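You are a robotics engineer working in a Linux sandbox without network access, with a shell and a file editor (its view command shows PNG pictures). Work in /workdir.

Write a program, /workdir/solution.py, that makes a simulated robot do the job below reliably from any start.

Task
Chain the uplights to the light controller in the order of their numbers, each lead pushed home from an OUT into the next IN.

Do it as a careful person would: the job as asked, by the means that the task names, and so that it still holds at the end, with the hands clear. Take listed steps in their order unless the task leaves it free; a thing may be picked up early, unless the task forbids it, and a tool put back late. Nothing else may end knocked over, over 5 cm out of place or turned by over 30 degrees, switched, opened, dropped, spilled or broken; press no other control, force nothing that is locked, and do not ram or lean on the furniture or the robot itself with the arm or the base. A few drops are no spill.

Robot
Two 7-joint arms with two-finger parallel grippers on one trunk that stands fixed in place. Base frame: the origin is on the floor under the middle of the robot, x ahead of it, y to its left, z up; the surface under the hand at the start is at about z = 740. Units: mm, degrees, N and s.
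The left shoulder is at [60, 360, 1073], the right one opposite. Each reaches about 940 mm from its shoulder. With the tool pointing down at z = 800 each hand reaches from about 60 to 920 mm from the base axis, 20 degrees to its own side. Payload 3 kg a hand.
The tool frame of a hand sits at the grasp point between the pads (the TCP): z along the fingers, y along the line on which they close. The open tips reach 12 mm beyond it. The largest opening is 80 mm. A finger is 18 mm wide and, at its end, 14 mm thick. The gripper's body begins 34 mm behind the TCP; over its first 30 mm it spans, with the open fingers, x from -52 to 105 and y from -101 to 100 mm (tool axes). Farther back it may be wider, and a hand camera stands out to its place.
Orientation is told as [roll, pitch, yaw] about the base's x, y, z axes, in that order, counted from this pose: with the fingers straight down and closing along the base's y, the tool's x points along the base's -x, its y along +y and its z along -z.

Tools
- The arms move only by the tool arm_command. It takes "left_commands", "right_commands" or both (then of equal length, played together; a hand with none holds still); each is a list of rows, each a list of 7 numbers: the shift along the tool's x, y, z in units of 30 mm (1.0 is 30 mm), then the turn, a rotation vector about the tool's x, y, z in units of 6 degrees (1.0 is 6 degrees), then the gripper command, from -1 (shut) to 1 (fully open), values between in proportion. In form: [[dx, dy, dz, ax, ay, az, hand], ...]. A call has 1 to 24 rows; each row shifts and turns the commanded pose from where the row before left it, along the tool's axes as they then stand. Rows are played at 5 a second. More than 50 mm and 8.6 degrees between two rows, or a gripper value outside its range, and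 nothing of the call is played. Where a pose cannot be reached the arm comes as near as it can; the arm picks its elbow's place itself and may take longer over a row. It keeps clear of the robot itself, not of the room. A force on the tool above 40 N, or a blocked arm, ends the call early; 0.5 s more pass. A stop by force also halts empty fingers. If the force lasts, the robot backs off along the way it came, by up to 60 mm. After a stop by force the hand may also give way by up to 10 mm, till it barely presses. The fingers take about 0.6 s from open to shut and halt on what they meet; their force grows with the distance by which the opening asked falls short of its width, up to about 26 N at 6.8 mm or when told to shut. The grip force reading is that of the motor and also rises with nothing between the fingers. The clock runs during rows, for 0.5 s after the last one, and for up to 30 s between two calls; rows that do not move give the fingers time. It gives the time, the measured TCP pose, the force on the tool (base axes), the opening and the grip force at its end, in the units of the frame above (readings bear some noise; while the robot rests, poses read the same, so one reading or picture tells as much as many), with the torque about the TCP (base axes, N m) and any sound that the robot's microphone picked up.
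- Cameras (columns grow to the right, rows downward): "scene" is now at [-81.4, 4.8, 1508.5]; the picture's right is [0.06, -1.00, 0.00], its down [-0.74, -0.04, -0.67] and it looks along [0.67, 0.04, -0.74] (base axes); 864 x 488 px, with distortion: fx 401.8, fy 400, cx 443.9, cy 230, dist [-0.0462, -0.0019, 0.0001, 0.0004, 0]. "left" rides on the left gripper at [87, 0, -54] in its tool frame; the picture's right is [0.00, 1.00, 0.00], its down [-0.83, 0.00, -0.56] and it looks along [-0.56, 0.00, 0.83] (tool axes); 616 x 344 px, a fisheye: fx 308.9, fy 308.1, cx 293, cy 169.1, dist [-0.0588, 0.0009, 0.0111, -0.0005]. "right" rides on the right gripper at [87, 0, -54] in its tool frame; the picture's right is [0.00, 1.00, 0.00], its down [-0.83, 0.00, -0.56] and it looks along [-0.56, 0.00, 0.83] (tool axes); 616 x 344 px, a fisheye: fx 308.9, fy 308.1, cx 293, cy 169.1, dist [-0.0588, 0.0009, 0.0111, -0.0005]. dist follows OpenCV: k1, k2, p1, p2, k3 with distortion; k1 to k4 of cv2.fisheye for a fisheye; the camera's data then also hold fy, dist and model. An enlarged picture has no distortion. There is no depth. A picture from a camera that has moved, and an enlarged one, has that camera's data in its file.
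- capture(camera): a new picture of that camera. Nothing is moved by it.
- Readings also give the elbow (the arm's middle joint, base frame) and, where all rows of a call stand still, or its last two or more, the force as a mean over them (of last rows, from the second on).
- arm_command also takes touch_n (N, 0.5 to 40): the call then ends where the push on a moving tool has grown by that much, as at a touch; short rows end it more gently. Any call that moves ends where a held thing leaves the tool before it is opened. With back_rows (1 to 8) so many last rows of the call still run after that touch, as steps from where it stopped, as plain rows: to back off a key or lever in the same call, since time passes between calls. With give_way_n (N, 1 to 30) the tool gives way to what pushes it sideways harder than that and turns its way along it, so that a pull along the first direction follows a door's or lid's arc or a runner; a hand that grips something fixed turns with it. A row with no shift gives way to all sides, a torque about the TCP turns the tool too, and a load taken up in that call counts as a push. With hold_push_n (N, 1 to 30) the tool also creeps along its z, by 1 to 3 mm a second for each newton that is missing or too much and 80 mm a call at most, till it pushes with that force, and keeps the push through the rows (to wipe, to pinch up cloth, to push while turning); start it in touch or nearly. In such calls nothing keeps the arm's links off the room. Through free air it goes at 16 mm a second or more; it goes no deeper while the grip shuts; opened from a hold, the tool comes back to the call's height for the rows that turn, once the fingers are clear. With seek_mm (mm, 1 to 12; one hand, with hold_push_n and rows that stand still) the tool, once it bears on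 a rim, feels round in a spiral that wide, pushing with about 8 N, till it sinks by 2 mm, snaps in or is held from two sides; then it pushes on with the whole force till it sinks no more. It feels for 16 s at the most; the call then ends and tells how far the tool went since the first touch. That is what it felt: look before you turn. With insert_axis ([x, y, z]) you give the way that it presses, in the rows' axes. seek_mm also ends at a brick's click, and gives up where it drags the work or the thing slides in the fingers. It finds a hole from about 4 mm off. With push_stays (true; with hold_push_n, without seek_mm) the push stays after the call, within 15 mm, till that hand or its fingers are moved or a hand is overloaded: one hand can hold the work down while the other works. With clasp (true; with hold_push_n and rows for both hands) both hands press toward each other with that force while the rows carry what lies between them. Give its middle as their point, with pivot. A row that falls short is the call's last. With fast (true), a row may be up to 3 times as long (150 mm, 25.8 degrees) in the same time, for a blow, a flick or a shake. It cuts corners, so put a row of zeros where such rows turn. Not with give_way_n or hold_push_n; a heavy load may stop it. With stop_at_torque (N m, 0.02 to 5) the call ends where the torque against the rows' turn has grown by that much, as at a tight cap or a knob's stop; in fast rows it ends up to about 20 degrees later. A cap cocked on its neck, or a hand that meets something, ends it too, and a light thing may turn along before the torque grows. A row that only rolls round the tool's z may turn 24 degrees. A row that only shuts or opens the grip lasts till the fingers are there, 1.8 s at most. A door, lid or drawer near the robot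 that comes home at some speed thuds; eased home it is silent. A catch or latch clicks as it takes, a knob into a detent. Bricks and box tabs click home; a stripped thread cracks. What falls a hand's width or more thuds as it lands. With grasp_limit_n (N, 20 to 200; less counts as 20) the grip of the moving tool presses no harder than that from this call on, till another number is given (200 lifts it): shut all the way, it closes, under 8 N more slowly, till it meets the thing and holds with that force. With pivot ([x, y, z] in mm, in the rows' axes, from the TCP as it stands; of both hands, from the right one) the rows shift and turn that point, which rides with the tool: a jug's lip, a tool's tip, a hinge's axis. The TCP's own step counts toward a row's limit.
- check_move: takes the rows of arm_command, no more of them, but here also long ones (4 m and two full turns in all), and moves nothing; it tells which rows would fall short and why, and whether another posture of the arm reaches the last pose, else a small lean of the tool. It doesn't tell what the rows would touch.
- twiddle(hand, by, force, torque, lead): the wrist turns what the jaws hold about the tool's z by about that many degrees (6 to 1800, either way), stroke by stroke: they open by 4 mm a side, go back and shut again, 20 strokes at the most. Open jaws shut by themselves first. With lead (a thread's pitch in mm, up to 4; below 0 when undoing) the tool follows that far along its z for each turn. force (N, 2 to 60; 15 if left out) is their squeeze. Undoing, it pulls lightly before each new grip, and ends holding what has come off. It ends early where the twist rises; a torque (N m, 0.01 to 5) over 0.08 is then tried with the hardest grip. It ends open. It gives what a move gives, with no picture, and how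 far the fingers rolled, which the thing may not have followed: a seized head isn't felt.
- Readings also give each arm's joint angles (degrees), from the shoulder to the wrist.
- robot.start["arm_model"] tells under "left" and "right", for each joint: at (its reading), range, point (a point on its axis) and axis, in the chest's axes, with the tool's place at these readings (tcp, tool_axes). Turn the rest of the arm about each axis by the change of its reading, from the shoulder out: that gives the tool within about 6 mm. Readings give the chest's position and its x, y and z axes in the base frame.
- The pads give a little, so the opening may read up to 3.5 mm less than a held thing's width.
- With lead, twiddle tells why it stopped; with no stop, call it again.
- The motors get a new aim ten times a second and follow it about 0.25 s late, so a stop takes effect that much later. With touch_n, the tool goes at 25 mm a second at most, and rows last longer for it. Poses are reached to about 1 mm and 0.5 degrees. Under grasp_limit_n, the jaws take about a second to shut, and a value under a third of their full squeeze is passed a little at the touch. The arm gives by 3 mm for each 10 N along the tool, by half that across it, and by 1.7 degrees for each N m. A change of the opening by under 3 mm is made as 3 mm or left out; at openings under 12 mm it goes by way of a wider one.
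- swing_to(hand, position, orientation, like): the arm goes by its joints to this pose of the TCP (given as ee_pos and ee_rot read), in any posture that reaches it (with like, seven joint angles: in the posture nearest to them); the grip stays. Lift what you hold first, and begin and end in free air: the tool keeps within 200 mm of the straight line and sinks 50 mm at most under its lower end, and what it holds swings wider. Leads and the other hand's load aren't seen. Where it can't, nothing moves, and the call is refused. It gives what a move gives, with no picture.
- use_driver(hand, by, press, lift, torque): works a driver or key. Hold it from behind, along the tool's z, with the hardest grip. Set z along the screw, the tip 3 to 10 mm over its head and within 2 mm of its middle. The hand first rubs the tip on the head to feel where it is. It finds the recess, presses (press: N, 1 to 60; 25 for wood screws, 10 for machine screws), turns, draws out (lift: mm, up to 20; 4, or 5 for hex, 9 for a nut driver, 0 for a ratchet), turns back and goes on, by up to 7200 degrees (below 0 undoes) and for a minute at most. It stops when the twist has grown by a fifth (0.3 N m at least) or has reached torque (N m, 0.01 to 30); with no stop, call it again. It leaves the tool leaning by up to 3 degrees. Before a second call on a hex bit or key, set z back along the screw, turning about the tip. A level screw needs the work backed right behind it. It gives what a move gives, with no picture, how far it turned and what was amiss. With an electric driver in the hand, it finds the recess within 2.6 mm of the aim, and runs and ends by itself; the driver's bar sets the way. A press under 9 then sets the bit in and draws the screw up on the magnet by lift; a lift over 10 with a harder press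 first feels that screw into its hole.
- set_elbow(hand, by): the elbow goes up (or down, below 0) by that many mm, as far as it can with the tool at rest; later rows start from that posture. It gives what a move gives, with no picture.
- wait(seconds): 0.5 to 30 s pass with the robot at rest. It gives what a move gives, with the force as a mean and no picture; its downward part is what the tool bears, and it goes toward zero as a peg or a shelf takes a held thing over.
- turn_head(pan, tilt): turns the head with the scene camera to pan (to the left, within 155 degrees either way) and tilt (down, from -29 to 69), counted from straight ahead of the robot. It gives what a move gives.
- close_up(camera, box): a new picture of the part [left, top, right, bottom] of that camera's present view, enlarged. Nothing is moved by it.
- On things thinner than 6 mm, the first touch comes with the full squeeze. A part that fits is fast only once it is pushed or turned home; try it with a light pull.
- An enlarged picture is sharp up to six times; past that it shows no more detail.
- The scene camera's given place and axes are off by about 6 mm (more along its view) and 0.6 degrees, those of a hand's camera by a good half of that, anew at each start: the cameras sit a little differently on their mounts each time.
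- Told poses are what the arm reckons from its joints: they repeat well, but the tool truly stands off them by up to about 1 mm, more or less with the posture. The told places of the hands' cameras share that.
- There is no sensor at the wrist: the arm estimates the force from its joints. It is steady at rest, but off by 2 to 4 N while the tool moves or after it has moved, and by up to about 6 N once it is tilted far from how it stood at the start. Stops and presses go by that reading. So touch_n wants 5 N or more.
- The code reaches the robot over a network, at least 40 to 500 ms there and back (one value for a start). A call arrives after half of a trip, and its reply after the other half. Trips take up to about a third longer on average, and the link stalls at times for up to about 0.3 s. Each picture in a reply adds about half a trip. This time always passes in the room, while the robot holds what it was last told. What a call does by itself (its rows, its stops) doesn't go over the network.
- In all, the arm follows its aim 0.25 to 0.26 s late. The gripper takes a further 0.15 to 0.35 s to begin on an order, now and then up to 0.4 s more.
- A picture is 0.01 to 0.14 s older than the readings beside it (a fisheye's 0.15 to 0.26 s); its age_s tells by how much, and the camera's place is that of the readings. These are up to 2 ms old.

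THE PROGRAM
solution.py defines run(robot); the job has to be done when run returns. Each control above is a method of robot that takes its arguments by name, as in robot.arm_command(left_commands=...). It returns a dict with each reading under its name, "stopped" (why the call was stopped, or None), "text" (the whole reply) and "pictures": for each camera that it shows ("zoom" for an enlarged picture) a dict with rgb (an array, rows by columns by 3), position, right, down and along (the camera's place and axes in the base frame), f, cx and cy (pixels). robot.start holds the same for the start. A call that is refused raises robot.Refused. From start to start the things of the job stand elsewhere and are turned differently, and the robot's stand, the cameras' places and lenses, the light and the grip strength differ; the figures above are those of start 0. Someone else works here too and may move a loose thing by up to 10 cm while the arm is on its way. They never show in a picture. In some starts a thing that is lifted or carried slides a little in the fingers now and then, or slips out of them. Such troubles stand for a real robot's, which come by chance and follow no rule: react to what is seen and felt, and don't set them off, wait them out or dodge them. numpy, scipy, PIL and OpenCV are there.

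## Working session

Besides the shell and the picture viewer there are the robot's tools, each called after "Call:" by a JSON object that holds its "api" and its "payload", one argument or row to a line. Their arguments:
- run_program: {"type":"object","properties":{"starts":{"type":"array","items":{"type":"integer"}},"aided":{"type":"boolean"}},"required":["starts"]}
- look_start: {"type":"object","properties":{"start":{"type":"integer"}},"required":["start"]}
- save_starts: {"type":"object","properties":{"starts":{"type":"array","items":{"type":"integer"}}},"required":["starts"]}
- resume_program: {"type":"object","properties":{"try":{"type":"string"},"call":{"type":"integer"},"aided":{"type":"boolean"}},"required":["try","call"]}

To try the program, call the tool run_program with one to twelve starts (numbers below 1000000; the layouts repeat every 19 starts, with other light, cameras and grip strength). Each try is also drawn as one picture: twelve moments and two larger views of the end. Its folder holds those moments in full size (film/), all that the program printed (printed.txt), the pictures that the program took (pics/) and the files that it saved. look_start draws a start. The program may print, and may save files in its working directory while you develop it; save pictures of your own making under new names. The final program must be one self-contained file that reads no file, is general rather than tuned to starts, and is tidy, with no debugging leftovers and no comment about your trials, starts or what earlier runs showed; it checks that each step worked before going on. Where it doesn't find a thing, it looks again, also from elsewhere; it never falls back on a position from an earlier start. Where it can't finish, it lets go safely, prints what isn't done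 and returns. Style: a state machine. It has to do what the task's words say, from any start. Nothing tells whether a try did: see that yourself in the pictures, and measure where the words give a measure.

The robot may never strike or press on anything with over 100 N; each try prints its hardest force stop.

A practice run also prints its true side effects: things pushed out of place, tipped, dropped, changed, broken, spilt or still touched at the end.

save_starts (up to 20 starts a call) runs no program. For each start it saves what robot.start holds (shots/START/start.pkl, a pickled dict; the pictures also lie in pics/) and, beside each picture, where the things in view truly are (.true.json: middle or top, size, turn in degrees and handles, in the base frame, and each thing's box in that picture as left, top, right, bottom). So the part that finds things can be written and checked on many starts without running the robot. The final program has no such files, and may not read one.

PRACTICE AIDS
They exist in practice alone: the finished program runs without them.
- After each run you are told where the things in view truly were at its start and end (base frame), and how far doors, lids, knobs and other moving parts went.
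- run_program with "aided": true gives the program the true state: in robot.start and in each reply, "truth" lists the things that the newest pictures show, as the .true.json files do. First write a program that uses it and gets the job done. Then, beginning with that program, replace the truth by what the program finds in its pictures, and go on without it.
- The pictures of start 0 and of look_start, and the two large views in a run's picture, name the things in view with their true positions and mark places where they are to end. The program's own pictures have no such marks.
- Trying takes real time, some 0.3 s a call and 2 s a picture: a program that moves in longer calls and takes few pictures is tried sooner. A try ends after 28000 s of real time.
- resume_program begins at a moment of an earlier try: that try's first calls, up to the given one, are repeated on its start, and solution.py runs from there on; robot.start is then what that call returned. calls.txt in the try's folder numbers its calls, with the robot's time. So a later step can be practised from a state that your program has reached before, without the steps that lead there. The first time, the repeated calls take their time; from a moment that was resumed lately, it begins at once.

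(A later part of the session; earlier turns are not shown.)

```bash
cd /workdir && cat src/p4_bench.py src/p5_grasp.py
```

```text
# ---------------------------------------------------------------- what is on the table
# A socket is told by its device's number (0 for the controller) and its port.

CHAIN = [((number, "OUT"), (number + 1, "IN")) for number in range(3)]
SOCKETS = [(number, port) for number in range(4) for port in PORTS["uplight" if number else "controller"]]


def numbered(view, devices):
    """The devices in the order of the chain, by the numbers on their labels."""
    uplights = [device for device in devices if device.kind == "uplight"]
    scores = [digit_scores(view, device) for device in uplights]
    ranked = sorted(((sum(score[number] for score, number in zip(scores, order)), order)
                     for order in itertools.permutations(DIGITS)), reverse=True)
    if ranked[0][0] - ranked[1][0] < 0.1:
        raise Setback("the numbers on the uplights can't be read")
    for device, number in zip(uplights, ranked[0][1]):
        device.number = number
    return sorted(devices, key=lambda device: device.number)


def table_edge(view, devices):
    """A point of the table's front edge and the direction from it into the table."""
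    middle = np.mean([device.origin for device in devices], axis=0)
    grid, choices = level_grid((-500.0, -120.0), (-300.0, 300.0), 0.0, 4.0), []
    for yaw in np.arange(-25.0, 26.0, 1.5):
        profile = np.median(view.flat(grid @ turn(UP, yaw).T + middle).max(axis=2), axis=1)
        rise = profile[2:] - profile[:-2]
        choices.append((rise.max(), yaw, grid[rise.argmax() + 1, 0, 0]))
    _, yaw, offset = max(choices)
    return middle + offset * heading(yaw), heading(yaw)


class Wall:
    """What stands beyond the table's right end."""

    def __init__(self, view, devices, edge):
        first = min(device.origin[1] for device in devices) - 130.0
        grid = level_grid((edge[0] + 30.0, edge[0] + 280.0), (first - 350.0, first), TABLE, 4.0)
        profile = np.median(view.flat(grid).max(axis=2), axis=0)
        self.y = float(grid[0, (profile[2:] - profile[:-2]).argmax() + 1, 1])

    def distance(self, points):
        return points[..., 1] - self.y + 10.0


def plug_in(view, device, port):
    """The plug that sticks in a socket, if there is one."""
    local = level_grid((-90.0, 30.0), (-36.0, 36.1), 0.0, 1.0) + [0.0, PORTS[device.kind][port], SOCKET_HEIGHT]
    image = view.flat(device.world(local)) / view.tint
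    rows = slice(90 - 44, 90 - 11)
    choices = []
    for colour in HUES:
        scores = cv2.filter2D(colourfulness(image, colour), -1, barrel_filter(0.0, 1.0))[rows, 32:41].max(axis=1)
        near_best = scores > scores.max() - 0.03
        choices.append((float(scores.max()), colour, float(local[rows, 0, 0][near_best].mean()) + BARREL / 2))
    score, colour, front = max(choices)
    if score < 0.45:
        return None
    rough = Plug(colour, device.socket(port) + (front - 4.0) * device.inward, device.inward, score)
    return fit_plug(view, rough, (4.0, 0.7, 0.7, 0.3, 0.3), (4.0, 2.0, 1.5))[0]


class Bench:
    """The devices, the plugs and the cords as the scene camera shows them."""

    def __init__(self, head, direction, area):
        self.look = functools.partial(head.look, direction)
        wide = self.look(area)
        rough = [device for kind, count in (("controller", 1), ("uplight", 3))
                 for device in find_devices(wide, kind, count=count)]
        if len(rough) < 4:
            raise Setback("not all devices are in view")
        self.close = self.look(np.concatenate([corners(device.middle, 90.0) for device in rough]))
        located, shares = zip(*[locate_device(self.close, device, 8.0, True) for device in rough])
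        if min(shares) < 0.3:
            raise Setback("not all devices can be made out")
        self.devices = numbered(self.close, located)
        self.edge, self.inward = table_edge(wide, self.devices)
        self.wall = Wall(wide, self.devices, self.edge)
        found = {(number, port): plug_in(self.close, self.devices[number], port) for number, port in SOCKETS}
        self.plugged = {socket: plug for socket, plug in found.items() if plug}
        origins = np.array([device.origin for device in self.devices])
        low, high = origins.min(axis=0) - [380.0, 350.0, 0.0], origins.max(axis=0) + [140.0, 350.0, 0.0]
        self.area = np.concatenate([corners((low + high) / 2, (high - low) / 2), origins + [140.0, 0.0, 180.0]])
        self.ground = Ground(wide, (low[0], high[0]), (low[1], high[1]), self.devices, 2.0)
        self.cords, self.loose = self.ground.points(), {colour: [] for colour in HUES}
        self.add_plugs(self.ground)

    def add_plugs(self, ground):
        """Takes note of the loose plugs that a ground shows, as far as they are still missing."""
        for colour in HUES:
            for plug in ground.plugs(colour):
                known = any(other.distance(plug.middle) < 5.0 for other in self.loose[colour])
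                if colour in self.missing and self.margin(plug.middle) > 0.0 and not known:
                    self.loose[colour].append(plug)

    @property
    def missing(self):
        """The colours of the leads of which a plug wasn't found."""
        return [colour for colour in HUES if len(self.loose[colour] + self.anchored(colour)) < 2]

    @property
    def obstacles(self):
        return self.devices + list(self.plugged.values()) + [self.wall]

    def anchored(self, colour):
        return [plug for plug in self.plugged.values() if plug.colour == colour]

    def margin(self, points):
        """How far points lie from the table's front edge."""
        return (points - self.edge) @ self.inward

    def seat(self, socket):
        """A plug as it would sit in the socket."""
        device = self.devices[socket[0]]
        return Plug(None, device.socket(socket[1]), device.inward)

    def gap(self, socket):
        """By how much the plug in a socket stands out."""
        seat = self.seat(socket)
        return float((seat.front - self.plugged[socket].front) @ seat.axis)

    def behind(self, points):
        """The ground between these points and the devices."""
        return (points[:, None] + np.outer(np.arange(0.0, 280.0, 20.0), self.inward)).reshape(-1, 3)

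    def lies_under(self, colour, other):
        """Whether a lead's cord passes under that of another, which then parts it in the picture."""
        plugs = [plug.middle for plug in self.loose[colour] + self.loose[other]]
        lower, upper = (cord[apart(cord, plugs) > 24.0] for cord in (self.cords[colour], self.cords[other]))
        gaps = apart(lower, upper)
        if gaps.min(initial=99.0) > 10.0:
            return False
        crossing = lower[gaps.argmin()]
        ground = Ground(self.look(corners(crossing, 50.0)), *[(at - 28.0, at + 28.0) for at in crossing[:2]], [], 0.8)
        return ground.pieces(colour) > ground.pieces(other)


# ---------------------------------------------------------------- where to take a plug and where to lay it

SLACK_TETHER, TETHER = 310.0, 370.0
FOOTPRINT = np.array([15.0, -25.0, -50.0])


class Grasp:
    """A way to take a plug: the hand's pose, its opening, and the thickness between the fingers."""

    def __init__(self, plug, point, yaw, tilt, thickness, cost):
        height = np.interp(abs(tilt), (0.0, TILT), (13.3, GRIP_HEIGHT))
        axes = hand_axes(yaw, tilt)
        ahead = axes[:, 2] * (height - BARREL_RADIUS) / -axes[2, 2]
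        self.pose = at_height((point - ahead, axes), TABLE + height)
        self.point, self.yaw, self.tilt, self.thickness, self.cost = point, yaw, tilt, thickness, cost
        self.plug, self.opening = plug, thickness + 11.0

    @property
    def hold(self):
        """How the plug will sit in the hand. Jaws that come askew turn it as they shut."""
        skew = wrap(2.0 * (self.yaw - self.plug.yaw)) / 2.0 if self.thickness > 2 * CORD_RADIUS else 0.0
        front = self.point + turn(UP, skew) @ (self.plug.front - self.point)
        return Hold(Plug(self.plug.colour, front, heading(self.plug.yaw + skew)), self.pose)

    def pose_at(self, spot):
        """The hand's pose that lays the plug at another spot."""
        hold = self.hold
        axes = turn(UP, spot.yaw - hold.plug(self.pose).yaw) @ self.pose[1]
        return at_height((spot.front - axes @ hold.front, axes), self.pose[0][2] + 0.5)

    def shedding(self, clutter, longest):
        """Poses that draw the plug back and up, nose down, from under a cord that lies across it."""
        tip = self.plug.at(PIN)
        ahead, reach = heading(yaw_of(tip - self.point)), length(tip - self.point)
        along, across, _ = ((clutter - self.point) @ turn(UP, yaw_of(ahead))).T
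        crossing = along[(along > 0.0) & (along < reach + 8.0) & (np.abs(across) < 11.0)]
        if len(crossing) < 4:
            return []
        slide, poses = min(reach - crossing.min() + 25.0, max(longest - 20.0, 10.0)), []
        for back, rise, dip in ((8.0, 3.0, 0.0), (slide, 14.0, 12.0), (slide + 20.0, 50.0, 28.0)):
            nod = turn(np.cross(UP, ahead), min(dip, self.tilt + 15.0))
            poses.append((self.point + nod @ (self.pose[0] - self.point) - back * ahead + rise * UP, nod @ self.pose[1]))
        return poses

    def gap(self, points):
        """The distance from the way on which the fingers come down to the nearest of these points."""
        along, across, up = ((points - self.point) @ turn(UP, self.yaw)).T
        behind = 0.16 * self.tilt
        along = along + behind + np.maximum(up, 0.0) * np.tan(np.radians(self.tilt))
        beyond = np.maximum(np.abs(along) - 10.0 - behind, 0.0), np.maximum(np.abs(across) - self.opening / 2 - 14.0, 0.0)
        return float(np.hypot(*beyond).min(initial=99.0))


def proper_grasps(plug):
    """The grasps with which a plug can be pushed home."""
    grasps = [Grasp(plug, plug.at(GRIP_POINT), plug.yaw + skew, TILT, 2 * BARREL_RADIUS, abs(skew) / 10.0)
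              for skew in (0.0, -10.0, 10.0, -20.0, 20.0)]
    for grasp in grasps:
        grasp.opening += 3.0 * grasp.cost
    return grasps


def cord_from(plug, points):
    """The first part of a plug's cord, traced through the points of its colour."""
    path, direction = [plug.tail], plug.axis * [-1.0, -1.0, 0.0]
    for _ in range(16):
        offsets = (points - path[-1]) * [1.0, 1.0, 0.0]
        distance = np.linalg.norm(offsets, axis=1) + 1e-6
        near = (distance > 6.0) & (distance < 16.0) & (offsets @ direction > 0.8 * distance)
        if near.sum() < 4:
            break
        direction = unit(offsets[near].mean(axis=0))
        path.append(path[-1] + 8.0 * direction)


def shifting_grasps(plug, cord):
    """The grasps that will do to lay a plug elsewhere: on its barrel, its pin or its cord."""
    places = [(plug.at(along), plug.yaw, thickness, cost) for along, thickness, cost in (
        (-22.0, 2 * BARREL_RADIUS, 0.0), (-10.0, 2 * BARREL_RADIUS, 0.5), (16.0, 6.4, 3.0))]
    places += [(cord[i], yaw_of(cord[i - 1] - cord[i + 1]), 2 * CORD_RADIUS, 3.0 + 0.3 * i) for i in range(1, len(cord) - 1)]
    return [Grasp(plug, point, wrap(yaw + flip), tilt, thickness, cost + flip / 360.0)
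            for point, yaw, thickness, cost in places for flip in (0.0, 180.0) for tilt in (0.0, TILT)]


def clutter_round(plug, cord, ground, bench):
    """The coloured points on a ground that belong neither to this plug nor to the traced part of its cord."""
    points = ground.points()
    own = points[plug.colour]
    points[plug.colour] = own[(plug.distance(own) > 7.0) & (apart(own, cord) > 9.0)]
    return np.concatenate([ground.raised(part, bench.anchored(colour)) for colour, part in points.items()])


def best_grasp(grasps, arm, obstacles, clutter, failed):
    """The cheapest grasp that the arm reaches and that has room, if there is one. Poses that failed are left out."""
    for grasp in sorted(grasps, key=lambda grasp: grasp.cost - 0.3 * min(grasp.gap(clutter), 4.0)):
        if (arm.reaches(grasp.pose) and grasp.gap(clutter) > 0.5 and not any(alike(grasp.pose, pose, 4.0, 5.0) for pose in failed)
                and clearance(grasp.pose, grasp.opening, obstacles) > 5.0):
            return grasp
    return None


def free_spot(bench, plug, anchors, side, zone, misfit):
    """A plug as it would lie best: near its place, on bare table, off a zone, within its cord's reach of the anchors.

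    The first anchor is the lead's other plug; well to one side of it, the cord lies in an open bow.
    misfit tells what else speaks against a spot."""
    fronts = level_grid((-300.0, 301.0), (-330.0, 331.0), TABLE + BARREL_RADIUS, 15.0).reshape(-1, 3) + plug.front * [1.0, 1.0, 0.0]
    axis = unit(np.mean([device.inward for device in bench.devices], axis=0))
    cords = {colour: bench.ground.raised(points[::3], bench.anchored(colour)) for colour, points in bench.cords.items()}
    cords[plug.colour] = cords[plug.colour][apart(cords[plug.colour], anchors[0]) < 110.0]
    costs = np.linalg.norm(fronts - plug.front, axis=1) / 100.0 + np.maximum(120.0 - bench.margin(fronts), 0.0) / 10.0
    others = [other.middle for plugs in bench.loose.values() for other in plugs if length(other.middle - plug.middle) > 20.0]
    for points, room, stretch in ((np.concatenate(list(cords.values())), 50.0, FOOTPRINT), (zone, 60.0, FOOTPRINT), (others, 50.0, (-90.0, -130.0))):
        costs += np.maximum(room - np.min([apart(fronts + along * axis, points) for along in stretch], axis=0), 0.0) ** 2 / 200.0
    costs += np.maximum(70.0 - np.min([thing.distance(fronts) for thing in bench.obstacles], axis=0), 0.0) / 10.0
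    costs += np.maximum(140.0 - side * (fronts - anchors[0]) @ np.cross(UP, axis), 0.0) / 25.0
    for anchor in anchors:
        costs += np.maximum(apart(fronts - (BARREL + BOOT) * axis, anchor) - SLACK_TETHER, 0.0) ** 2 / 400.0
    least, best = 60.0, None
    for index in np.argsort(costs):
        if costs[index] >= least:
            break
        spot = Plug(plug.colour, fronts[index], axis)
        cost = costs[index] + misfit(spot)
        if cost < least:
            least, best = cost, spot
    if best is None:
        raise Setback("there is no room for the %s plug" % plug.colour)
    return best
```

```bash
cd /workdir && cat src/p6_plan.py
```

```text
# ---------------------------------------------------------------- what to do next

NEAREST_TO_FACE = 24.7
IN_THE_WAY, MOST_CLEARINGS = 30.0, 2
CRAMPED, ROOMY = 4.5, 7.0
NUDGE_TILT, FINGER_LEAD, FEET_RADIUS, MOST_NUDGED = 45.0, 15.0, 75.0, 45.0


class Errand:
    """What is to be done with one plug: pushed into a socket or, when shifting, laid where that can be done.

    The anchors are points that the plug's cord has to reach; the zone is ground on which it mustn't be laid."""

    def __init__(self, bench, plug, socket, anchors=(), zone=(), shifting=False):
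        self.bench, self.plug, self.socket = bench, plug, socket
        self.anchors, self.zone, self.shifting = anchors, zone, shifting
        self.arms = self.arm = self.postures = self.grasp = self.lifting = self.place = None
        self.hold = self.unloaded = None
        self.roll, self.twist, self.mark, self.misses, self.inside = 0.0, 0.0, 0.0, 0, False

    @property
    def device(self):
        return self.bench.devices[self.socket[0]]

    @property
    def seat(self):
        return self.bench.seat(self.socket)

    @property
    def thickness(self):
        return self.grasp.thickness if self.grasp else 2 * BARREL_RADIUS

    @property
    def depth(self):
        """How far the held plug's pin is in the socket."""
        return PIN + float((self.hold.plug(self.arm.pose).front - self.seat.front) @ self.seat.axis)

    @property
    def room_ahead(self):
        """How much farther the hand may go before its body comes too near the device's face."""
        return float((self.seat.front - self.arm.pose[0]) @ self.seat.axis) - NEAREST_TO_FACE

    def inserted(self, depth, twist=0.0):
        """The hand's pose that has the pin so deep in the socket. The socket levels the plug as it enters."""
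        along = np.interp(depth, (4.0, 12.0), (PIN, GRIP_POINT))
        return self.hold.pose(self.seat.at(depth - PIN), self.seat.yaw, self.roll + twist, along)

    def aiming(self, hold):
        """The pose from which the hand's camera sees the socket, and the plug against a plain face."""
        number, port = self.socket
        across, height = (np.sign(PORTS["uplight"][port]) * 45.0, 112.0) if number else (25.0, 72.0)
        poses = [hold.pose(self.device.world([-back, across, height]), self.device.yaw) for back in (85.0, 105.0, 130.0, 160.0)]
        return next((pose for pose in poses if clearance(pose, 15.0, self.bench.obstacles, hold) > 15.0), poses[-1])

    def choose_roll(self):
        own = (self.device, self.bench.plugged.get(self.socket))
        others = [thing for thing in self.bench.obstacles if thing not in own]
        self.roll, self.twist, self.mark = roll_and_twist(self.hold or proper_hold(None), self.seat, others)

    def ease(self, arm, *places):
        """How much reach the arm has to spare in holding the plug properly at these places."""
        return min(arm.spare_reach(proper_hold(None).pose(place.front, place.yaw)) for place in places)

    def pushing(self):
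        """The poses that the hand passes from above the table to where the plug is home."""
        hold = proper_hold(None)
        return [self.aiming(hold)] + [hold.pose(self.seat.front, self.seat.yaw, self.roll + side * self.twist) for side in (-1, 1)]

    def choose_arm(self, arms):
        """Chooses the arm and its posture. If neither arm can do it all, the plug has to be shifted first."""
        self.arms, choices = arms, []
        self.choose_roll()
        pose = proper_hold(None).pose(self.plug.front, self.plug.yaw)
        taking = [] if self.socket in self.bench.plugged else [at_height(pose, ABOVE_ALL), pose, at_height(pose, CARRY_HEIGHT)]
        for arm in sorted(arms, key=lambda arm: -self.ease(arm, self.plug, self.seat)):
            if not self.shifting and self.ease(arm, self.plug, self.seat) > SPARE_REACH:
                path = [arm.overview(self.plug)] + taking + self.pushing()
                choices.append((*arm.linkage.best_postures(path, arm.angles), arm))
                if choices[-1][0] > GOOD_ROOM:
                    break
        room, self.postures, self.arm = max(choices, key=lambda choice: choice[0], default=(-99.0, None, None))
        if room < 0.0:
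            self.shifting, self.arm = True, max(arms, key=lambda arm: self.ease(arm, self.plug))
            self.postures = self.arm.linkage.best_postures([self.arm.overview(self.plug)] * 2, self.arm.angles)[1]

    def choose_grasp(self, cord, clutter, failed):
        """Chooses the grasp, the way to lift the plug, and where to lay it if it isn't pushed in."""
        obstacles = self.bench.obstacles
        self.grasp = best_grasp(proper_grasps(self.plug), self.arm, obstacles, clutter, failed)
        if self.grasp is None:
            self.shifting = True
            self.grasp = best_grasp(shifting_grasps(self.plug, cord), self.arm, obstacles, clutter, failed)
        if self.grasp is None:
            raise Setback("the %s plug can't be taken" % self.plug.colour)
        pose, hold = self.grasp.pose, self.grasp.hold
        shedding = self.grasp.shedding(clutter, self.slack_behind())
        if shedding and path_clearance([pose] + shedding, self.thickness, obstacles) > 4.0:
            self.lifting = shedding + [at_height((shedding[-1][0], pose[1]), CARRY_HEIGHT)]
        else:
            self.lifting = way_up(pose, CARRY_HEIGHT, self.thickness, obstacles, hold)
        side = np.sign((self.seat if self.bench.anchored(self.plug.colour) else self.plug).tail[1] - self.anchors[0][1])
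        spot = free_spot(self.bench, self.plug, self.anchors, side, self.zone, self.misfit) if self.shifting else self.plug
        self.place = self.grasp.pose_at(spot)

    def slack_behind(self):
        """How far the grasped point can be drawn back before the cord comes taut."""
        slides = np.arange(0.0, 200.0, 10.0)
        taken = max(length(self.grasp.point - self.plug.front) - BARREL - BOOT, 0.0)
        taut = apart(self.grasp.point - np.outer(slides, self.plug.axis), self.anchors[0]) > TETHER - taken
        return float(slides[taut].min(initial=200.0))

    def misfit(self, spot):
        """What speaks against laying the plug at a spot, and against taking it from there to its socket."""
        pose = self.grasp.pose_at(spot)
        if not self.arm.reaches(pose):
            return np.inf
        laying, taking = (clearance(shifted(near, 10.0 * UP), 30.0, self.bench.obstacles) for near in (pose, proper_grasps(spot)[0].pose))
        stranded = max(self.ease(arm, spot, self.seat) for arm in self.arms) < 2 * SPARE_REACH
        return np.inf if laying < 12.0 else 12.0 * stranded + max(22.0 - min(laying, taking), 0.0) / 2.0

    def way(self):
        """The poses that the hand will pass once the grasp is chosen."""
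        end = [at_height(self.place, CARRY_HEIGHT), self.place] if self.shifting else self.pushing()
        return [at_height(self.grasp.pose, ABOVE_ALL), self.grasp.pose] + self.lifting + end


def cord_between(start, end):
    """The curve in which the cord between two plugs hangs."""
    share = np.linspace(0.0, 1.0, 40)[:, None]
    for reach in np.arange(20.0, 400.0, 5.0):
        knots = start.tail, 3 * (start.tail - reach * start.axis), 3 * (end.tail - reach * end.axis), end.tail
        curve = sum(share ** i * (1.0 - share) ** (3 - i) * knot for i, knot in enumerate(knots))
        if np.linalg.norm(np.diff(curve, axis=0), axis=1).sum() > CORD:
            break
    return curve


def lead_colours(bench):
    """For each link the colour of its lead: the one that is begun, else the handiest."""
    def cost(colour, link):
        begun = {bench.plugged[socket].colour for socket in link if socket in bench.plugged}
        offset = sum(plug.front[1] for plug in bench.loose[colour] + bench.anchored(colour)) - sum(bench.seat(socket).front[1] for socket in link)
        return offset ** 2 + 1e9 * len(begun - {colour})

    return min(itertools.permutations(HUES), key=lambda order: sum(map(cost, order, CHAIN)))


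class Plan:
    """Chooses the next errand. The links are closed in the order of the chain.

    A plug must not get under the cord of an earlier link, or the leads would tangle. So a plug that
    lies where such a cord will hang is put away first: into its own socket, or aside."""

    def __init__(self, bench, clearings):
        self.bench, self.clearings, self.colours = bench, clearings, lead_colours(bench)
        self.now = next(index for index in range(len(CHAIN)) if self.loose(index))
        self.zones = [self.loops_before(index) for index in range(len(CHAIN))]

    def loose(self, index):
        return self.bench.loose[self.colours[index]]

    def loops_before(self, index):
        curves = [cord_between(*map(self.bench.seat, link)) for link in CHAIN[:index]]
        return self.bench.behind(np.reshape(curves, (-1, 3)))

    def in_the_way(self, index):
        """That loose plug of a link's lead which is nearest to the link's zone, if it is too near."""
        gaps = [apart(plug.at(FOOTPRINT), self.zones[index]).min() for plug in self.loose(index)]
        if min(gaps, default=IN_THE_WAY) < IN_THE_WAY and self.clearings[index] < MOST_CLEARINGS:
            return self.loose(index)[int(np.argmin(gaps))]
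        return None

    def pairs(self, index):
        """The loose plugs of a link's lead, each with the open socket on its side."""
        sockets = [socket for socket in CHAIN[index] if socket not in self.bench.plugged]
        return list(zip(sorted(self.loose(index), key=lambda plug: plug.front[1]),
                        sorted(sockets, key=lambda socket: self.bench.seat(socket).front[1])))

    def partner(self, plug):
        return next(other for other in self.bench.loose[plug.colour] + self.bench.anchored(plug.colour) if other is not plug)

    def aside(self, index, plug):
        self.clearings[index] += 1
        socket = next(socket for other, socket in self.pairs(index) if other is plug)
        return Errand(self.bench, plug, socket, [self.partner(plug).tail], self.zones[index], True)

    def into(self, index, plug, socket):
        """The errand that puts a plug into a socket, or first brings the lead's other plug near enough."""
        partner, seat = self.partner(plug), self.bench.seat(socket)
        if len(self.loose(index)) == 2 and length(partner.tail - seat.tail) > TETHER:
            other = next(other for other in CHAIN[index] if other != socket)
            return Errand(self.bench, partner, other, [plug.tail, seat.tail], self.zones[index], True)
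        return Errand(self.bench, plug, socket, [partner.tail], self.zones[index], False)

    def early(self, index):
        """Of a link's plugs and sockets, the pair whose socket is the nearer to those of the first link."""
        middle = np.mean([self.bench.seat(socket).front for socket in CHAIN[0]], axis=0)
        return min(self.pairs(index), key=lambda pair: length(self.bench.seat(pair[1]).front - middle))

    def first(self, index):
        """The plug and the socket to go on with: the other plug is to stay in its cord's reach, and clear of that cord."""
        def cost(pair):
            plug, socket = pair
            partner, seat = self.partner(plug), self.bench.seat(socket)
            other = self.bench.seat(next(other for other in CHAIN[index] if other != socket))
            beside = np.sign(other.front[1] - seat.front[1]) * ((partner.middle - seat.front) @ seat.frame[:, 1])
            return (max(length(partner.tail - seat.tail) - TETHER, 0.0) / 2.0 + max(60.0 - beside, 0.0) / 30.0
                    + 2.0 * (pair not in pairs) + 0.1 * (socket[1] == "IN"))

        pairs = self.pairs(index)
        return min(((plug, socket) for plug, _ in pairs for _, socket in pairs), key=cost)

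    def errand(self):
        bench, now = self.bench, self.now
        under = now < 2 and bench.lies_under(self.colours[2], self.colours[1])
        if now < 2 and not under:
            self.zones[2] = np.concatenate([self.zones[2], bench.behind(bench.cords[self.colours[1]][::12])])
        for index in (1, 2) if under else (2, 1):
            plug = self.in_the_way(index) if index > now else None
            if plug is None:
                continue
            if len(self.loose(index)) < 2 or (index == 2 and not under):
                return self.aside(index, plug)
            plug, socket = self.early(index)
            self.zones[now] = np.concatenate([self.zones[now], cord_between(bench.seat(socket), self.partner(plug))])
            covered = self.in_the_way(now) if now == 0 else None
            return self.aside(now, covered) if covered else self.into(index, plug, socket)
        return self.into(now, *self.first(now))


def room_at(socket, devices):
    """The mark for the hand's room at a socket, with the other plugs in their sockets."""
    seats = {other: Plug(None, devices[other[0]].socket(other[1]), devices[other[0]].inward) for link in CHAIN for other in link}
    things = [seat for other, seat in seats.items() if other not in (socket, (socket[0], "OUT"))]
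    things += [device for device in devices if device.number != socket[0]]
    near = [thing for thing in things if thing.distance(seats[socket].tail) < 150.0]
    return roll_and_twist(proper_hold(None), seats[socket], near)[2]


class Nudge:
    """A short push on an uplight's face with the shut fingers, and what it is expected to do."""

    def __init__(self, device, offset, slant, distance):
        self.before, self.device = device, device
        self.start = device.world([0.0, offset, SOCKET_HEIGHT + 2.0])
        self.shift = distance * heading(device.yaw + slant)
        for share in np.arange(10) / 10.0:
            lever = (self.start + share * self.shift - self.device.middle) * [1.0, 1.0, 0.0]
            spin = np.degrees(np.cross(lever, self.shift / 10.0)[2] / (FEET_RADIUS ** 2 + lever @ lever))
            swing = self.device.origin - self.start - share * self.shift
            self.device = self.device.moved([*(self.shift / 10.0 + turn(UP, spin) @ swing - swing), spin])
        self.moved = max(length(self.device.middle - device.middle), 1.7 * abs(self.device.yaw - device.yaw))
        self.arm = self.postures = self.path = None

    def poses(self, roll):
        """Before the face, at the face, at the end of the push, and drawn back from there."""
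        return [(point - (FINGER_LEAD + back) * device.inward, hand_axes(device.yaw, NUDGE_TILT, roll)) for point, device, back in (
            (self.start, self.before, 12.0), (self.start, self.before, 0.0),
            (self.start + self.shift, self.device, 0.0), (self.start + self.shift, self.device, 20.0))]

    def find_way(self, bench, arms):
        """Whether an arm can do it; if so, its way is kept."""
        others = [thing for thing in bench.obstacles if thing is not self.before]
        if any(other.distance(self.device.case).min() < 3.0 for other in bench.devices if other is not self.before):
            return False
        poses = max((self.poses(roll) for roll in (0.0, -20.0, 20.0)), key=lambda path: min(path_clearance(path, 0.0, others), 9.0))
        self.arm = max(arms, key=lambda arm: arm.spare_reach(poses[2]))
        if path_clearance(poses, 0.0, others) < 4.0 or not self.arm.reaches(poses[2]):
            return False
        down = way_up(poses[0], ABOVE_ALL, 0.0, bench.obstacles)[::-1]
        self.path = [at_height((down[0][0], hand_axes(self.before.yaw)), SWING_HEIGHT)] + down + poses
        room, self.postures = self.arm.linkage.best_postures(self.path, self.arm.angles)
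        return room > 0.0


def best_nudge(bench, socket, arms, nudged):
    """The least nudge of an uplight that makes room for the hand at a socket without taking it from the others."""
    seat = bench.seat(socket)
    others = [other for link in CHAIN for other in link if other != socket and other not in bench.plugged]

    def devices_after(nudge):
        return [nudge.device if device is nudge.before else device for device in bench.devices]

    nudges = [Nudge(device, offset, slant, distance) for device in bench.devices[1:] if device.distance(seat.tail) < 130.0
              for offset, slant in ((0.0, 0.0), (-45.0, 0.0), (45.0, 0.0), (-45.0, -20.0), (45.0, 20.0)) for distance in (15.0, 28.0, 42.0)]
    rated = [(min(room_at(socket, devices_after(nudge)), ROOMY), nudge) for nudge in nudges
             if nudge.moved + nudged[nudge.before.number] < MOST_NUDGED]
    present = room_at(socket, bench.devices)
    for room, nudge in sorted(rated, key=lambda choice: 0.03 * choice[1].moved - choice[0]):
        if room > present + 1.5 and nudge.find_way(bench, arms) and all(
                room_at(other, devices_after(nudge)) > min(room_at(other, bench.devices) - 0.5, room - 2.0) for other in others):
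            return nudge
    return None
```

```bash
cd /workdir && cat src/p7_job.py; cat dev/wrap.py; cat dev/h5.py
```

```text
# ---------------------------------------------------------------- the job

HEAD_DIRECTIONS = [(0.0, 45.0), (14.0, 51.0), (-14.0, 51.0), (0.0, 38.0)]
MOST_SETBACKS, MOST_SHIFTS = 14, 16


class Job:
    """A state machine: each state is a method that returns the next one."""

    def __init__(self, robot):
        self.line = Line(robot)
        self.head = Head(self.line)
        self.arms = [Arm(self.line, name) for name in HANDS]
        self.bench, self.errand, self.nudge, self.calibrated = None, None, None, False
        self.snapped, self.pushed, self.blocked, self.cramped, self.failed = set(), [], [], [], []
        self.setbacks, self.shifts, self.clearings, self.nudged = 0, 0, [0] * len(CHAIN), [0.0] * (len(CHAIN) + 1)

    def run(self):
        state = self.survey
        while state:
            try:
                state = state()
            except (Setback, self.line.robot.Refused) as trouble:
                print("Setback in %s: %s" % (state.__name__, trouble))
                state = self.recover if self.setbacks < 2 * MOST_SETBACKS else self.report

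    def is_home(self, socket):
        """Home is a plug that sits close and was heard to snap, or that went no farther at a second push."""
        if socket not in self.bench.plugged:
            return False
        gap = self.bench.gap(socket)
        return gap < 5.0 if socket in self.snapped else gap < 2.5 and self.pushed.count(socket) > 1

    def survey(self):
        """Takes the arms out of the way and sees how things stand."""
        for arm in self.arms:
            arm.park()
        if self.setbacks > MOST_SETBACKS:
            return self.report
        self.bench = Bench(self.head, HEAD_DIRECTIONS[self.setbacks % len(HEAD_DIRECTIONS)], self.bench and self.bench.area)
        self.arms[HANDS.index("right")].keep_off(self.bench.wall)
        return self.plan if self.calibrated else self.calibrate

    def calibrate(self):
        """Each hand looks at an uplight from several sides, which tells how all cameras sit."""
        seen, measured = [], []
        for arm in self.arms:
            device = max(self.bench.devices[1:], key=lambda device: SIDE[arm.name] * device.origin[1])
            views = []
            for yaw, rise in np.array(((-15.0, 55.0), (40.0, 55.0), (40.0, 32.0), (-15.0, 32.0))) * [SIDE[arm.name], 1.0]:
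                target = device.world([30.0, 0.0, 110.0])
                sight = turn(UP, device.yaw / 2 + yaw) @ turn([0, 1, 0], rise)[:, 0]
                arm.travel(looking(target - 270.0 * sight, device.yaw / 2 + yaw, 90.0 - rise - CAMERA_LEAN))
                views.append(arm.look(corners(target, 75.0 if views else 110.0)))
                if len(views) == 1:
                    found = find_devices(views[0], "uplight", *[(at - 110.0, at + 110.0) for at in device.middle[:2]], 1)
                    if not found:
                        raise Setback("the %s hand doesn't see %s" % (arm.name, device))
                    seen.append(device)
                    device = locate_device(views[0], found[0], 6.0, True)[0]
            mount, device, share = calibrate_hand(views, device)
            if share < 0.6:
                raise Setback("the %s camera's pictures don't agree" % arm.name)
            arm.mount = mount
            measured.append(device)
            arm.park()
        mount, share = calibrate_head(self.bench.close, seen, measured)
        if share < 0.4:
            raise Setback("the scene camera doesn't agree with the hands")
        self.head.mount, self.calibrated = mount, True
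        return self.survey

    def plan(self):
        """Chooses the next errand and the arm for it."""
        bench = self.bench
        open_sockets = [socket for link in CHAIN for socket in link if not self.is_home(socket)]
        if not open_sockets or self.shifts > MOST_SHIFTS:
            return self.report
        if bench.missing:
            return self.search
        for socket in open_sockets:
            trouble = self.blocked.count(socket)
            if self.cramped.count(socket) < 2 + trouble and room_at(socket, bench.devices) < CRAMPED + trouble:
                self.cramped.append(socket)
                self.nudge = best_nudge(bench, socket, self.arms, self.nudged)
                if self.nudge:
                    return self.make_room
        short = [socket for socket in open_sockets if socket in bench.plugged]
        errand = Errand(bench, bench.plugged[short[0]], short[0]) if short else Plan(bench, self.clearings).errand()
        errand.choose_arm(self.arms)
        self.errand = errand
        return self.take_again if short else self.inspect

    def search(self):
        """Looks with the hands' cameras for plugs that the scene camera doesn't show."""
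        bench = self.bench
        for arm in self.arms:
            device = max(bench.devices, key=lambda device: SIDE[arm.name] * device.origin[1])
            middle = device.world([-90.0, -SIDE[arm.name] * 70.0, 0.0])
            pose = arm.overview(Plug(None, middle, bench.inward))
            arm.swing(pose, arm.linkage.best_postures([pose] * 2, arm.angles)[1])
            bench.add_plugs(Ground(arm.look(), *[(at - 330.0, at + 330.0) for at in middle[:2]], bench.devices, 2.0))
            arm.park()
            if not bench.missing:
                return self.plan
        raise Setback("a %s plug isn't in view" % bench.missing[0])

    def make_room(self):
        """Pushes an uplight back a little, so that the hand can get at a socket."""
        nudge, arm = self.nudge, self.nudge.arm
        high, *down, touch, end, off = nudge.path
        arm.swing(high, nudge.postures)
        arm.asked = 0.0
        arm.move(*down[:2])
        arm.move(*down[2:], step=8.0, touch_n=12.0)
        self.nudged[nudge.device.number] += nudge.moved
        arm.follow([touch, end], 3.0, touch_n=30.0)
        arm.follow([shifted(arm.pose, off[0] - end[0])], 10.0)
        self.bench.devices[nudge.device.number] = nudge.device
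        return self.let_go

    def inspect(self):
        """Looks at the plug from above and chooses how to take it."""
        errand, bench = self.errand, self.bench
        arm, colour, middle = errand.arm, errand.plug.colour, errand.plug.middle
        arm.swing(arm.overview(errand.plug), errand.postures)
        view = arm.look(corners(errand.plug.tail, [115.0, 115.0, 0.0]))
        ground = Ground(view, *[(at - 150.0, at + 150.0) for at in middle[:2]], bench.devices, 1.5)
        found = [plug for plug in ground.plugs(colour) if length(plug.middle - middle) < 30.0]
        if not found:
            raise Setback("the %s plug isn't where it was" % colour)
        errand.plug = fit_plug(view, found[0], (3.0, 3.0, 0.1, 0.1, 5.0), (3.0, 1.5))[0]
        cord = cord_from(errand.plug, ground.points()[colour])
        errand.choose_grasp(cord, clutter_round(errand.plug, cord, ground, bench), self.failed)
        arm.prepare(errand.way())
        return self.take

    def holds(self):
        return -3.0 < self.errand.arm.opening - self.errand.thickness < 1.2

    def close_on(self, pose, opening, name):
        """Brings the fingers down round a plug and shuts them."""
        arm = self.errand.arm
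        near, top = way_up(pose, ABOVE_ALL, opening, self.bench.obstacles)
        arm.asked = opening
        arm.move(top, near)
        arm.settle(drawn_back(pose, 18.0))
        if arm.feel_to(pose, 4.0) > 3.0:
            raise Setback("the fingers met something above the %s plug" % name)
        arm.grip(0.0)
        if not self.holds():
            raise Setback("the fingers missed the %s plug" % name)

    def take(self):
        """Takes the plug and lifts it."""
        errand = self.errand
        arm, grasp = errand.arm, errand.grasp
        self.failed.append(grasp.pose)
        self.close_on(grasp.pose, grasp.opening, errand.plug.colour)
        errand.hold = grasp.hold
        arm.move(*errand.lifting, step=20.0)
        if not self.holds():
            raise Setback("the %s plug slipped out" % errand.plug.colour)
        self.failed.pop()
        return self.lay_down if errand.shifting else self.aim

    def lay_down(self):
        """Lays the plug where it can be taken well, or back where it was."""
        errand, obstacles = self.errand, self.bench.obstacles
        arm, hold, errand.hold = errand.arm, errand.hold, None
        self.shifts += 1
        near, top = way_up(errand.place, CARRY_HEIGHT, errand.thickness, obstacles, hold)
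        arm.move(*route(arm.pose, top, errand.thickness, obstacles, hold), near, step=20.0)
        arm.feel_to(errand.place, 4.0)
        return self.let_go

    def aim(self):
        """Measures the socket and the plug in one picture, in front of the device's plain face."""
        errand, bench = self.errand, self.bench
        arm, device = errand.arm, errand.device
        arm.move(*route(arm.pose, errand.aiming(errand.hold), errand.thickness, bench.obstacles, errand.hold), step=20.0)
        expected = errand.hold.plug(arm.pose)
        view = arm.look(np.concatenate([corners(expected.middle, 20.0), corners(errand.seat.front, 25.0),
                                        device_edges(device, False)[:, 0]]))
        if not self.holds():
            raise Setback("the %s plug slipped out" % errand.plug.colour)
        located, share = locate_device(view, device, 8.0, False)
        if share < 0.4:
            raise Setback("%s isn't where it was" % device)
        bench.devices[device.number] = located
        plug, share = fit_held(view, expected)
        if share < 0.5 or abs(plug.axis[2]) > 0.17:
            raise Setback("the %s plug sits badly in the fingers" % plug.colour)
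        errand.hold = Hold(plug, arm.pose)
        return self.enter

    def enter(self):
        """Brings the pin into the socket, up to where it begins to resist."""
        errand, arm = self.errand, self.errand.arm
        errand.choose_roll()
        back = min(errand.depth, -45.0)
        paths = [[arm.pose, shifted(errand.inserted(back - more), rise * UP), errand.inserted(-15.0)]
                 for more in (0.0, 30.0, 60.0) for rise in (25.0, 10.0)]
        path = clearest(paths, errand.thickness, self.bench.obstacles, errand.hold)
        self.blocked.append(errand.socket)
        arm.move(*path[1:], step=15.0, **({"touch_n": 12.0} if errand.mark < ROOMY else {}))
        self.blocked.pop()
        arm.settle(errand.inserted(-4.0))
        errand.unloaded = arm.read("ft_force")
        self.line.sounds.clear()
        arm.follow([errand.inserted(depth) for depth in (4.0, 12.0, 14.0)], 2.0, touch_n=8.0)
        if errand.depth > 4.0:
            return self.push
        arm.move(*path[:0:-1], step=15.0)
        errand.misses += 1
        if errand.misses > 2:
            raise Setback("the pin misses the socket")
        return self.aim

    def push(self):
        """Feeds the plug in till it snaps, twisting it to and fro so that the device needn't take a hard push."""
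        errand, arm = self.errand, self.errand.arm
        twists = errand.twist * np.array([0.0, 0.5, 1.0, 0.5, 0.0, -0.5, -1.0, -0.5, 0.0])
        sent, allowed = errand.depth, 10.0
        errand.inside = True
        self.pushed.append(errand.socket)
        while errand.room_ahead > 0.3 and allowed < 22.0:
            before = errand.depth
            force = float((errand.unloaded - arm.read("ft_force")) @ errand.seat.axis)
            feed = float(np.clip(1.0 + 0.35 * (allowed - force), 0.2, min(3.0, errand.room_ahead)))
            stopped = arm.trace([errand.inserted(sent + feed * i / 8, twist) for i, twist in enumerate(twists)])
            if self.line.heard("snap"):
                self.snapped.add(errand.socket)
            if stopped or errand.socket in self.snapped:
                break
            sent += feed
            allowed += 1.0 if errand.depth - before < 0.5 else 0.0
        return self.let_go

    def take_again(self):
        """Takes hold of a plug that sticks in its socket but isn't home."""
        errand, arm = self.errand, self.errand.arm
        self.snapped.discard(errand.socket)
        if self.pushed.count(errand.socket) > 3:
            return self.report
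        arm.swing(arm.overview(errand.plug), errand.postures)
        view = arm.look(np.concatenate([corners(errand.plug.middle, 35.0), device_edges(errand.device, False)[:, 0]]))
        located, share = locate_device(view, errand.device, 6.0, False)
        errand.plug = plug_in(view, located, errand.socket[1])
        if share < 0.4 or errand.plug is None:
            raise Setback("%s isn't where it was" % located)
        self.bench.devices[located.number] = located
        errand.hold, errand.inside = proper_hold(errand.plug.colour), True
        errand.choose_roll()
        pose = errand.hold.pose(errand.plug.front, located.yaw, errand.roll)
        self.close_on(pose, errand.thickness + 10.0, errand.plug.colour)
        self.line.sounds.clear()
        errand.unloaded = arm.read("ft_force")
        return self.push

    def let_go(self):
        """Opens the fingers and takes the hands up and away."""
        self.errand = None
        for arm in self.arms:
            if arm.asked == 0.0:
                arm.grip(max(arm.opening, 2 * BARREL_RADIUS) + 9.0)
            if arm.pose[0][2] < ABOVE_ALL - 10.0:
                arm.follow(way_up(arm.pose, ABOVE_ALL, arm.opening, self.bench.obstacles), 20.0)
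        return self.survey

    def recover(self):
        """After a setback: frees the hand, and looks at everything anew from another direction."""
        self.setbacks += 1
        errand = self.errand
        return self.lay_down if errand and errand.hold and not errand.inside and self.holds() else self.let_go

    def report(self):
        for link in CHAIN:
            for number, port in link:
                if self.bench is None or not self.is_home((number, port)):
                    print("Not done: no plug is home in the %s of %s." % (port, "uplight %d" % number if number else "the controller"))


def run(robot):
    Job(robot).run()


# ======== dev wrapper (logging only) ========
import pickle, time, traceback, builtins
_log = open('log.txt', 'w'); _n = [0]; _calls = [0]; _truth = {}; _job = [None]; _quiet = [0]
def L(*a):
    _log.write(' '.join(np.array2string(x, precision=1, suppress_small=True, floatmode='fixed') if isinstance(x, np.ndarray) else '%.2f' % x if isinstance(x, (float, np.floating)) else str(x) for x in a) + '\n'); _log.flush()
def print(*a):
    L('PRINT', *a); builtins.print(*a)
def _near(name, p):
    c = [a for a in _truth.get('now', []) if a['name'] == name]
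    if not c: return None
    return min(c, key=lambda a: np.linalg.norm(np.array(a['centre']) - p))
def _tdev(d):
    a = _near('uplight' if d.kind == 'uplight' else 'light controller', d.middle)
    if a is None or length((np.array(a['centre']) - d.middle)[:2]) > 60: return ''
    return 'err %s yaw %.1f' % (np.round((d.middle - a['centre'])[:2], 1), wrap(d.yaw - a['yaw'] - 90))
def _tplug(p):
    a = _near(p.colour + ' plug', p.at(-7))
    if a is None: return ''
    return 'err %s yaw %.1f tilt %s' % (np.round((p.at(-7) - a['centre']) @ p.frame, 1), wrap(p.yaw - a['yaw'] - 90), a.get('tilt'))
class _Robot:
    def __init__(s, r): s.r, s.start, s.Refused = r, r.start, r.Refused; _truth['now'] = r.start.get('truth', [])
    def __getattr__(s, name):
        def call(**kw):
            _calls[0] += 1
            try: rep = getattr(s.r, name)(**kw)
            except s.Refused as e: L('   ! refused', name, e); raise
            if rep.get('truth'): _truth['now'] = rep['truth']
            if rep.get('stopped') or rep.get('heard'): L('   !', name, '#%d' % _calls[0], rep.get('stopped'), rep.get('heard'))
            return rep
        return call
_vi = View.__init__
def _view(s, picture, frame, mount):
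    _vi(s, picture, frame, mount)
    if _job[0] and not any(picture is a.first_picture for a in _job[0].arms):
        _n[0] += 1; s.n = _n[0]
        pickle.dump(dict(picture=picture, frame=frame, mount=mount, truth=_truth.get('now')), open('v%d.pkl' % _n[0], 'wb'))
        cv2.imwrite('v%d.jpg' % _n[0], picture['rgb'][:, :, ::-1]); L('   view', _n[0])
View.__init__ = _view
def _wrap(name, tell):
    f = globals()[name]
    def g(*a, **k):
        r = f(*a, **k)
        if not _quiet[0]: L('  ', name, *tell(r, *a))
        return r
    globals()[name] = g
_wrap('locate_device', lambda r, v, d, *a: (r[0].kind, r[0].origin, r[0].yaw, 'share', r[1], 'moved', r[0].origin - d.origin, r[0].yaw - d.yaw, 'score', d.score, _tdev(r[0])))
_wrap('calibrate_hand', lambda r, *a: (np.round(r[0], 2).tolist(), r[1].origin, r[1].yaw, r[2], _tdev(r[1])))
_wrap('calibrate_head', lambda r, *a: (np.round(r[0], 2).tolist(), r[1]))
_wrap('fit_plug', lambda r, v, p, *a: ('(held)', r[1]) if len(a) > 2 else (r[0].front, r[0].yaw, 'share', r[1], 'moved', (r[0].front - p.front) @ p.frame, 'pitch', float(np.degrees(np.arcsin(r[0].axis[2]))), 'dyaw', r[0].yaw - p.yaw, _tplug(r[0]), '| prior', _tplug(p)))
_wrap('roll_and_twist', lambda r, h, s, o: (*r, 'clear', min(clearance(h.pose(s.front, s.yaw, r[0] + t), 14.4, o) for t in (-r[1], r[1]))))
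_wrap('best_grasp', lambda r, g, a, o, c, f: (r.point, r.yaw, r.tilt, r.thickness, 'cost', r.cost, 'gap', r.gap(c), 'clear', clearance(r.pose, r.opening, o)) if r else (None, [(a.reaches(x.pose), round(x.gap(c)), round(clearance(x.pose, x.opening, o))) for x in g[:5]]))
_wrap('fit_held', lambda r, v, p: (r[0].front, 'share', r[1], 'moved', (r[0].front - p.front) @ p.frame, 'pitch', float(np.degrees(np.arcsin(r[0].axis[2]))), _tplug(r[0])))
_wrap('free_spot', lambda r, *a: (r.front, r.yaw))
_bi = Bench.__init__
def _bench(s, *a):
    _quiet[0] = 1
    try: _bi(s, *a)
    finally: _quiet[0] = 0
    L('   devices', *['%d:%s %.1f (%s)' % (d.number, np.round(d.origin[:2]).astype(int).tolist(), d.yaw, _tdev(d)) for d in s.devices])
    L('   edge', s.edge, 'wall', s.wall.y, 'plugged', [(k, p.colour, round(p.score, 2), round(s.gap(k), 1)) for k, p in s.plugged.items()])
    for c in s.loose:
        for p in s.loose[c]: L('   loose', c, p.front, p.yaw, p.score, _tplug(p))
Bench.__init__ = _bench
_tr = Arm.trace
def _trace(s, poses, **o):
    r = _tr(s, poses, **o); j = _job[0]; e = j.errand
    if j.state in ('push', 'enter') and e.unloaded is not None and e.hold and e.depth > -8:
        seat = e.seat; p = e.hold.plug(s.pose)
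        L('     #%d d' % _calls[0], e.depth, 'off', ((p.at(GRIP_POINT) - seat.front) @ seat.frame)[1:], 'F', (e.unloaded - s.read('ft_force')) @ seat.frame, *(('op', s.opening) if abs(s.opening - 13.8) > .25 else ()), _tplug(p), '|', _tdev(e.device))
    return r
Arm.trace = _trace
_bp = Linkage.best_postures
def _post(s, path, present):
    t = time.process_time(); r = _bp(s, path, present); L('   posture', 'L' if s.shoulder[1] > 0 else 'R', r[0], len(r[1]), 'cpu', time.process_time() - t); return r
Linkage.best_postures = _post
_sw = Arm.swing
def _swing(s, pose, angles):
    t = s.line.reading['clock']; _sw(s, pose, angles); L('   swing', s.name, pose[0], 'J', s.angles.round().astype(int).tolist(), 'off', [int(np.abs(s.angles - a).max()) for a in angles], 'dt', s.line.reading['clock'] - t)
Arm.swing = _swing
_cg = Errand.choose_grasp
def _choose(s, *a):
    _cg(s, *a); L('   shifting', s.shifting, 'lifting', len(s.lifting), 'place', s.place[0])
Errand.choose_grasp = _choose
_lu = Bench.lies_under
def _under(s, a, b):
    r = _lu(s, a, b); L('   under', r) if r else 0; return r
Bench.lies_under = _under
_pe = Plan.errand
def _errand(s):
    e = _pe(s); L('   errand', e.plug.colour, e.plug.front[:2], e.plug.yaw, e.socket, 'aside' if e.shifting else '', [[int(apart(p.at(FOOTPRINT), s.zones[i]).min()) for p in s.loose(i)] for i in range(3)]); return e
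Plan.errand = _errand
_bn = best_nudge
def best_nudge(bench, socket, arms, nudged):
    _quiet[0] = 1; t = time.process_time()
    try: r = _bn(bench, socket, arms, nudged)
    finally: _quiet[0] = 0
    L('   nudge for', socket, *((r.before.number, r.start, r.shift, 'moved', r.moved, 'to', r.device.origin, r.device.yaw, r.arm.name) if r else (None,)), 'cpu', time.process_time() - t); return r
_ra = room_at
def room_at(*a):
    q = _quiet[0]; _quiet[0] = 1
    try: return _ra(*a)
    finally: _quiet[0] = q
MOST_SETBACKS = 4
def _state(name):
    f = getattr(Job, name)
    def g(s):
        _job[0] = s; s.state = name; e = s.errand
        L('==', name, '#%d' % _calls[0], 't', float(s.line.reading['clock']), *((e.arm.name, e.socket, e.plug.colour, 'J', e.arm.angles.round().astype(int).tolist(), 'op', e.arm.opening) if e and e.arm else ()))
        if name == 'survey': pickle.dump(dict(mounts=[a.mount for a in s.arms], head=s.head.mount, snapped=s.snapped, pushed=s.pushed), open('state%d.pkl' % _calls[0], 'wb'))
        return f(s)
    g.__name__ = name; setattr(Job, name, g)
for _name in [k for k in ('survey search make_room calibrate plan inspect take lay_down aim enter push take_again let_go recover report withdraw pull_out relocate put_back fetch').split() if hasattr(Job, k)]: _state(_name)
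def run(robot):
    t = time.time()
    try: Job(_Robot(robot)).run()
    except Exception: L(traceback.format_exc()); raise
    L('real', time.time() - t)
import sys,re,os; sys.path.insert(0,'dev')
exec(open('dev/o1.py').read().split("if __name__")[0])
rng=np.random.default_rng(1); res=[]
for d in sorted(glob.glob('runs/02[34]_start*'))[int(sys.argv[1])::2]:
    L=open(d+'/log.txt').read().split('\n')
    i=next(k for k,l in enumerate(L) if l.startswith('== calibrate'))
    dv=[l for l in L[:i] if l.startswith('   devices')][-1]
    D=[Device('uplight',[float(x),float(y),740],float(w)) for x,y,w in re.findall(r'\d:\[(-?\d+), (-?\d+)\] (-?[\d.]+)',dv)[1:]]
    n=int(next(l for l in L[i:] if l.startswith('   view')).split()[1])
    M=[np.array(eval(l.split('calibrate_hand')[1].split(']')[0]+']')) for l in L if 'calibrate_hand' in l]
    if not M:
        v=load(d,n); f,s=find_again(v,max(D,key=lambda q:q.origin[1]),75.0); print(d,f.origin,s,[x if np.isscalar(x) else (x.origin,x.yaw) for x in locate_device(v,f,6.,True)]); continue
    for k,side,m in ((n,1,M[0]),(n+4,-1,M[1])):
        dev=max(D,key=lambda q:side*q.origin[1]); out='%s %2d'%(d[5:],side)
        for rep in range(2):
            e=np.append(unit(rng.normal(size=3))*(9,13)[rep],rng.normal(size=3)*0.4); V=[]
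            for q in range(4):
                x=pickle.load(open('%s/v%d.pkl'%(d,k+q),'rb')); v=View(x['picture'],x['frame'],m-e); p=dict(x['picture'])
                p['position']=v.eye; p['right'],p['down'],p['along']=v.axes; V.append(View(p,x['frame'],np.zeros(6)))
            f,s=find_again(V[0],dev,75.0)
            mm,dd,sh=calibrate_hand(V,locate_device(V[0],f,6.0,True)[0]) if len(sys.argv)<3 else calibrate_hand(V,f)
            out+=' | top %.2f share %.2f err %.1f %.2f'%(s,sh,length((mm-e)[:3]),length((mm-e)[3:])); res.append((rep,length((mm-e)[:3])<3.5 and sh>.85,sh))
        if not all(r[1] for r in res[-2:]): print(out,flush=True)
res=np.array(res); print([res[res[:,0]==k,1].mean().round(2) for k in (0,1)],len(res))
```

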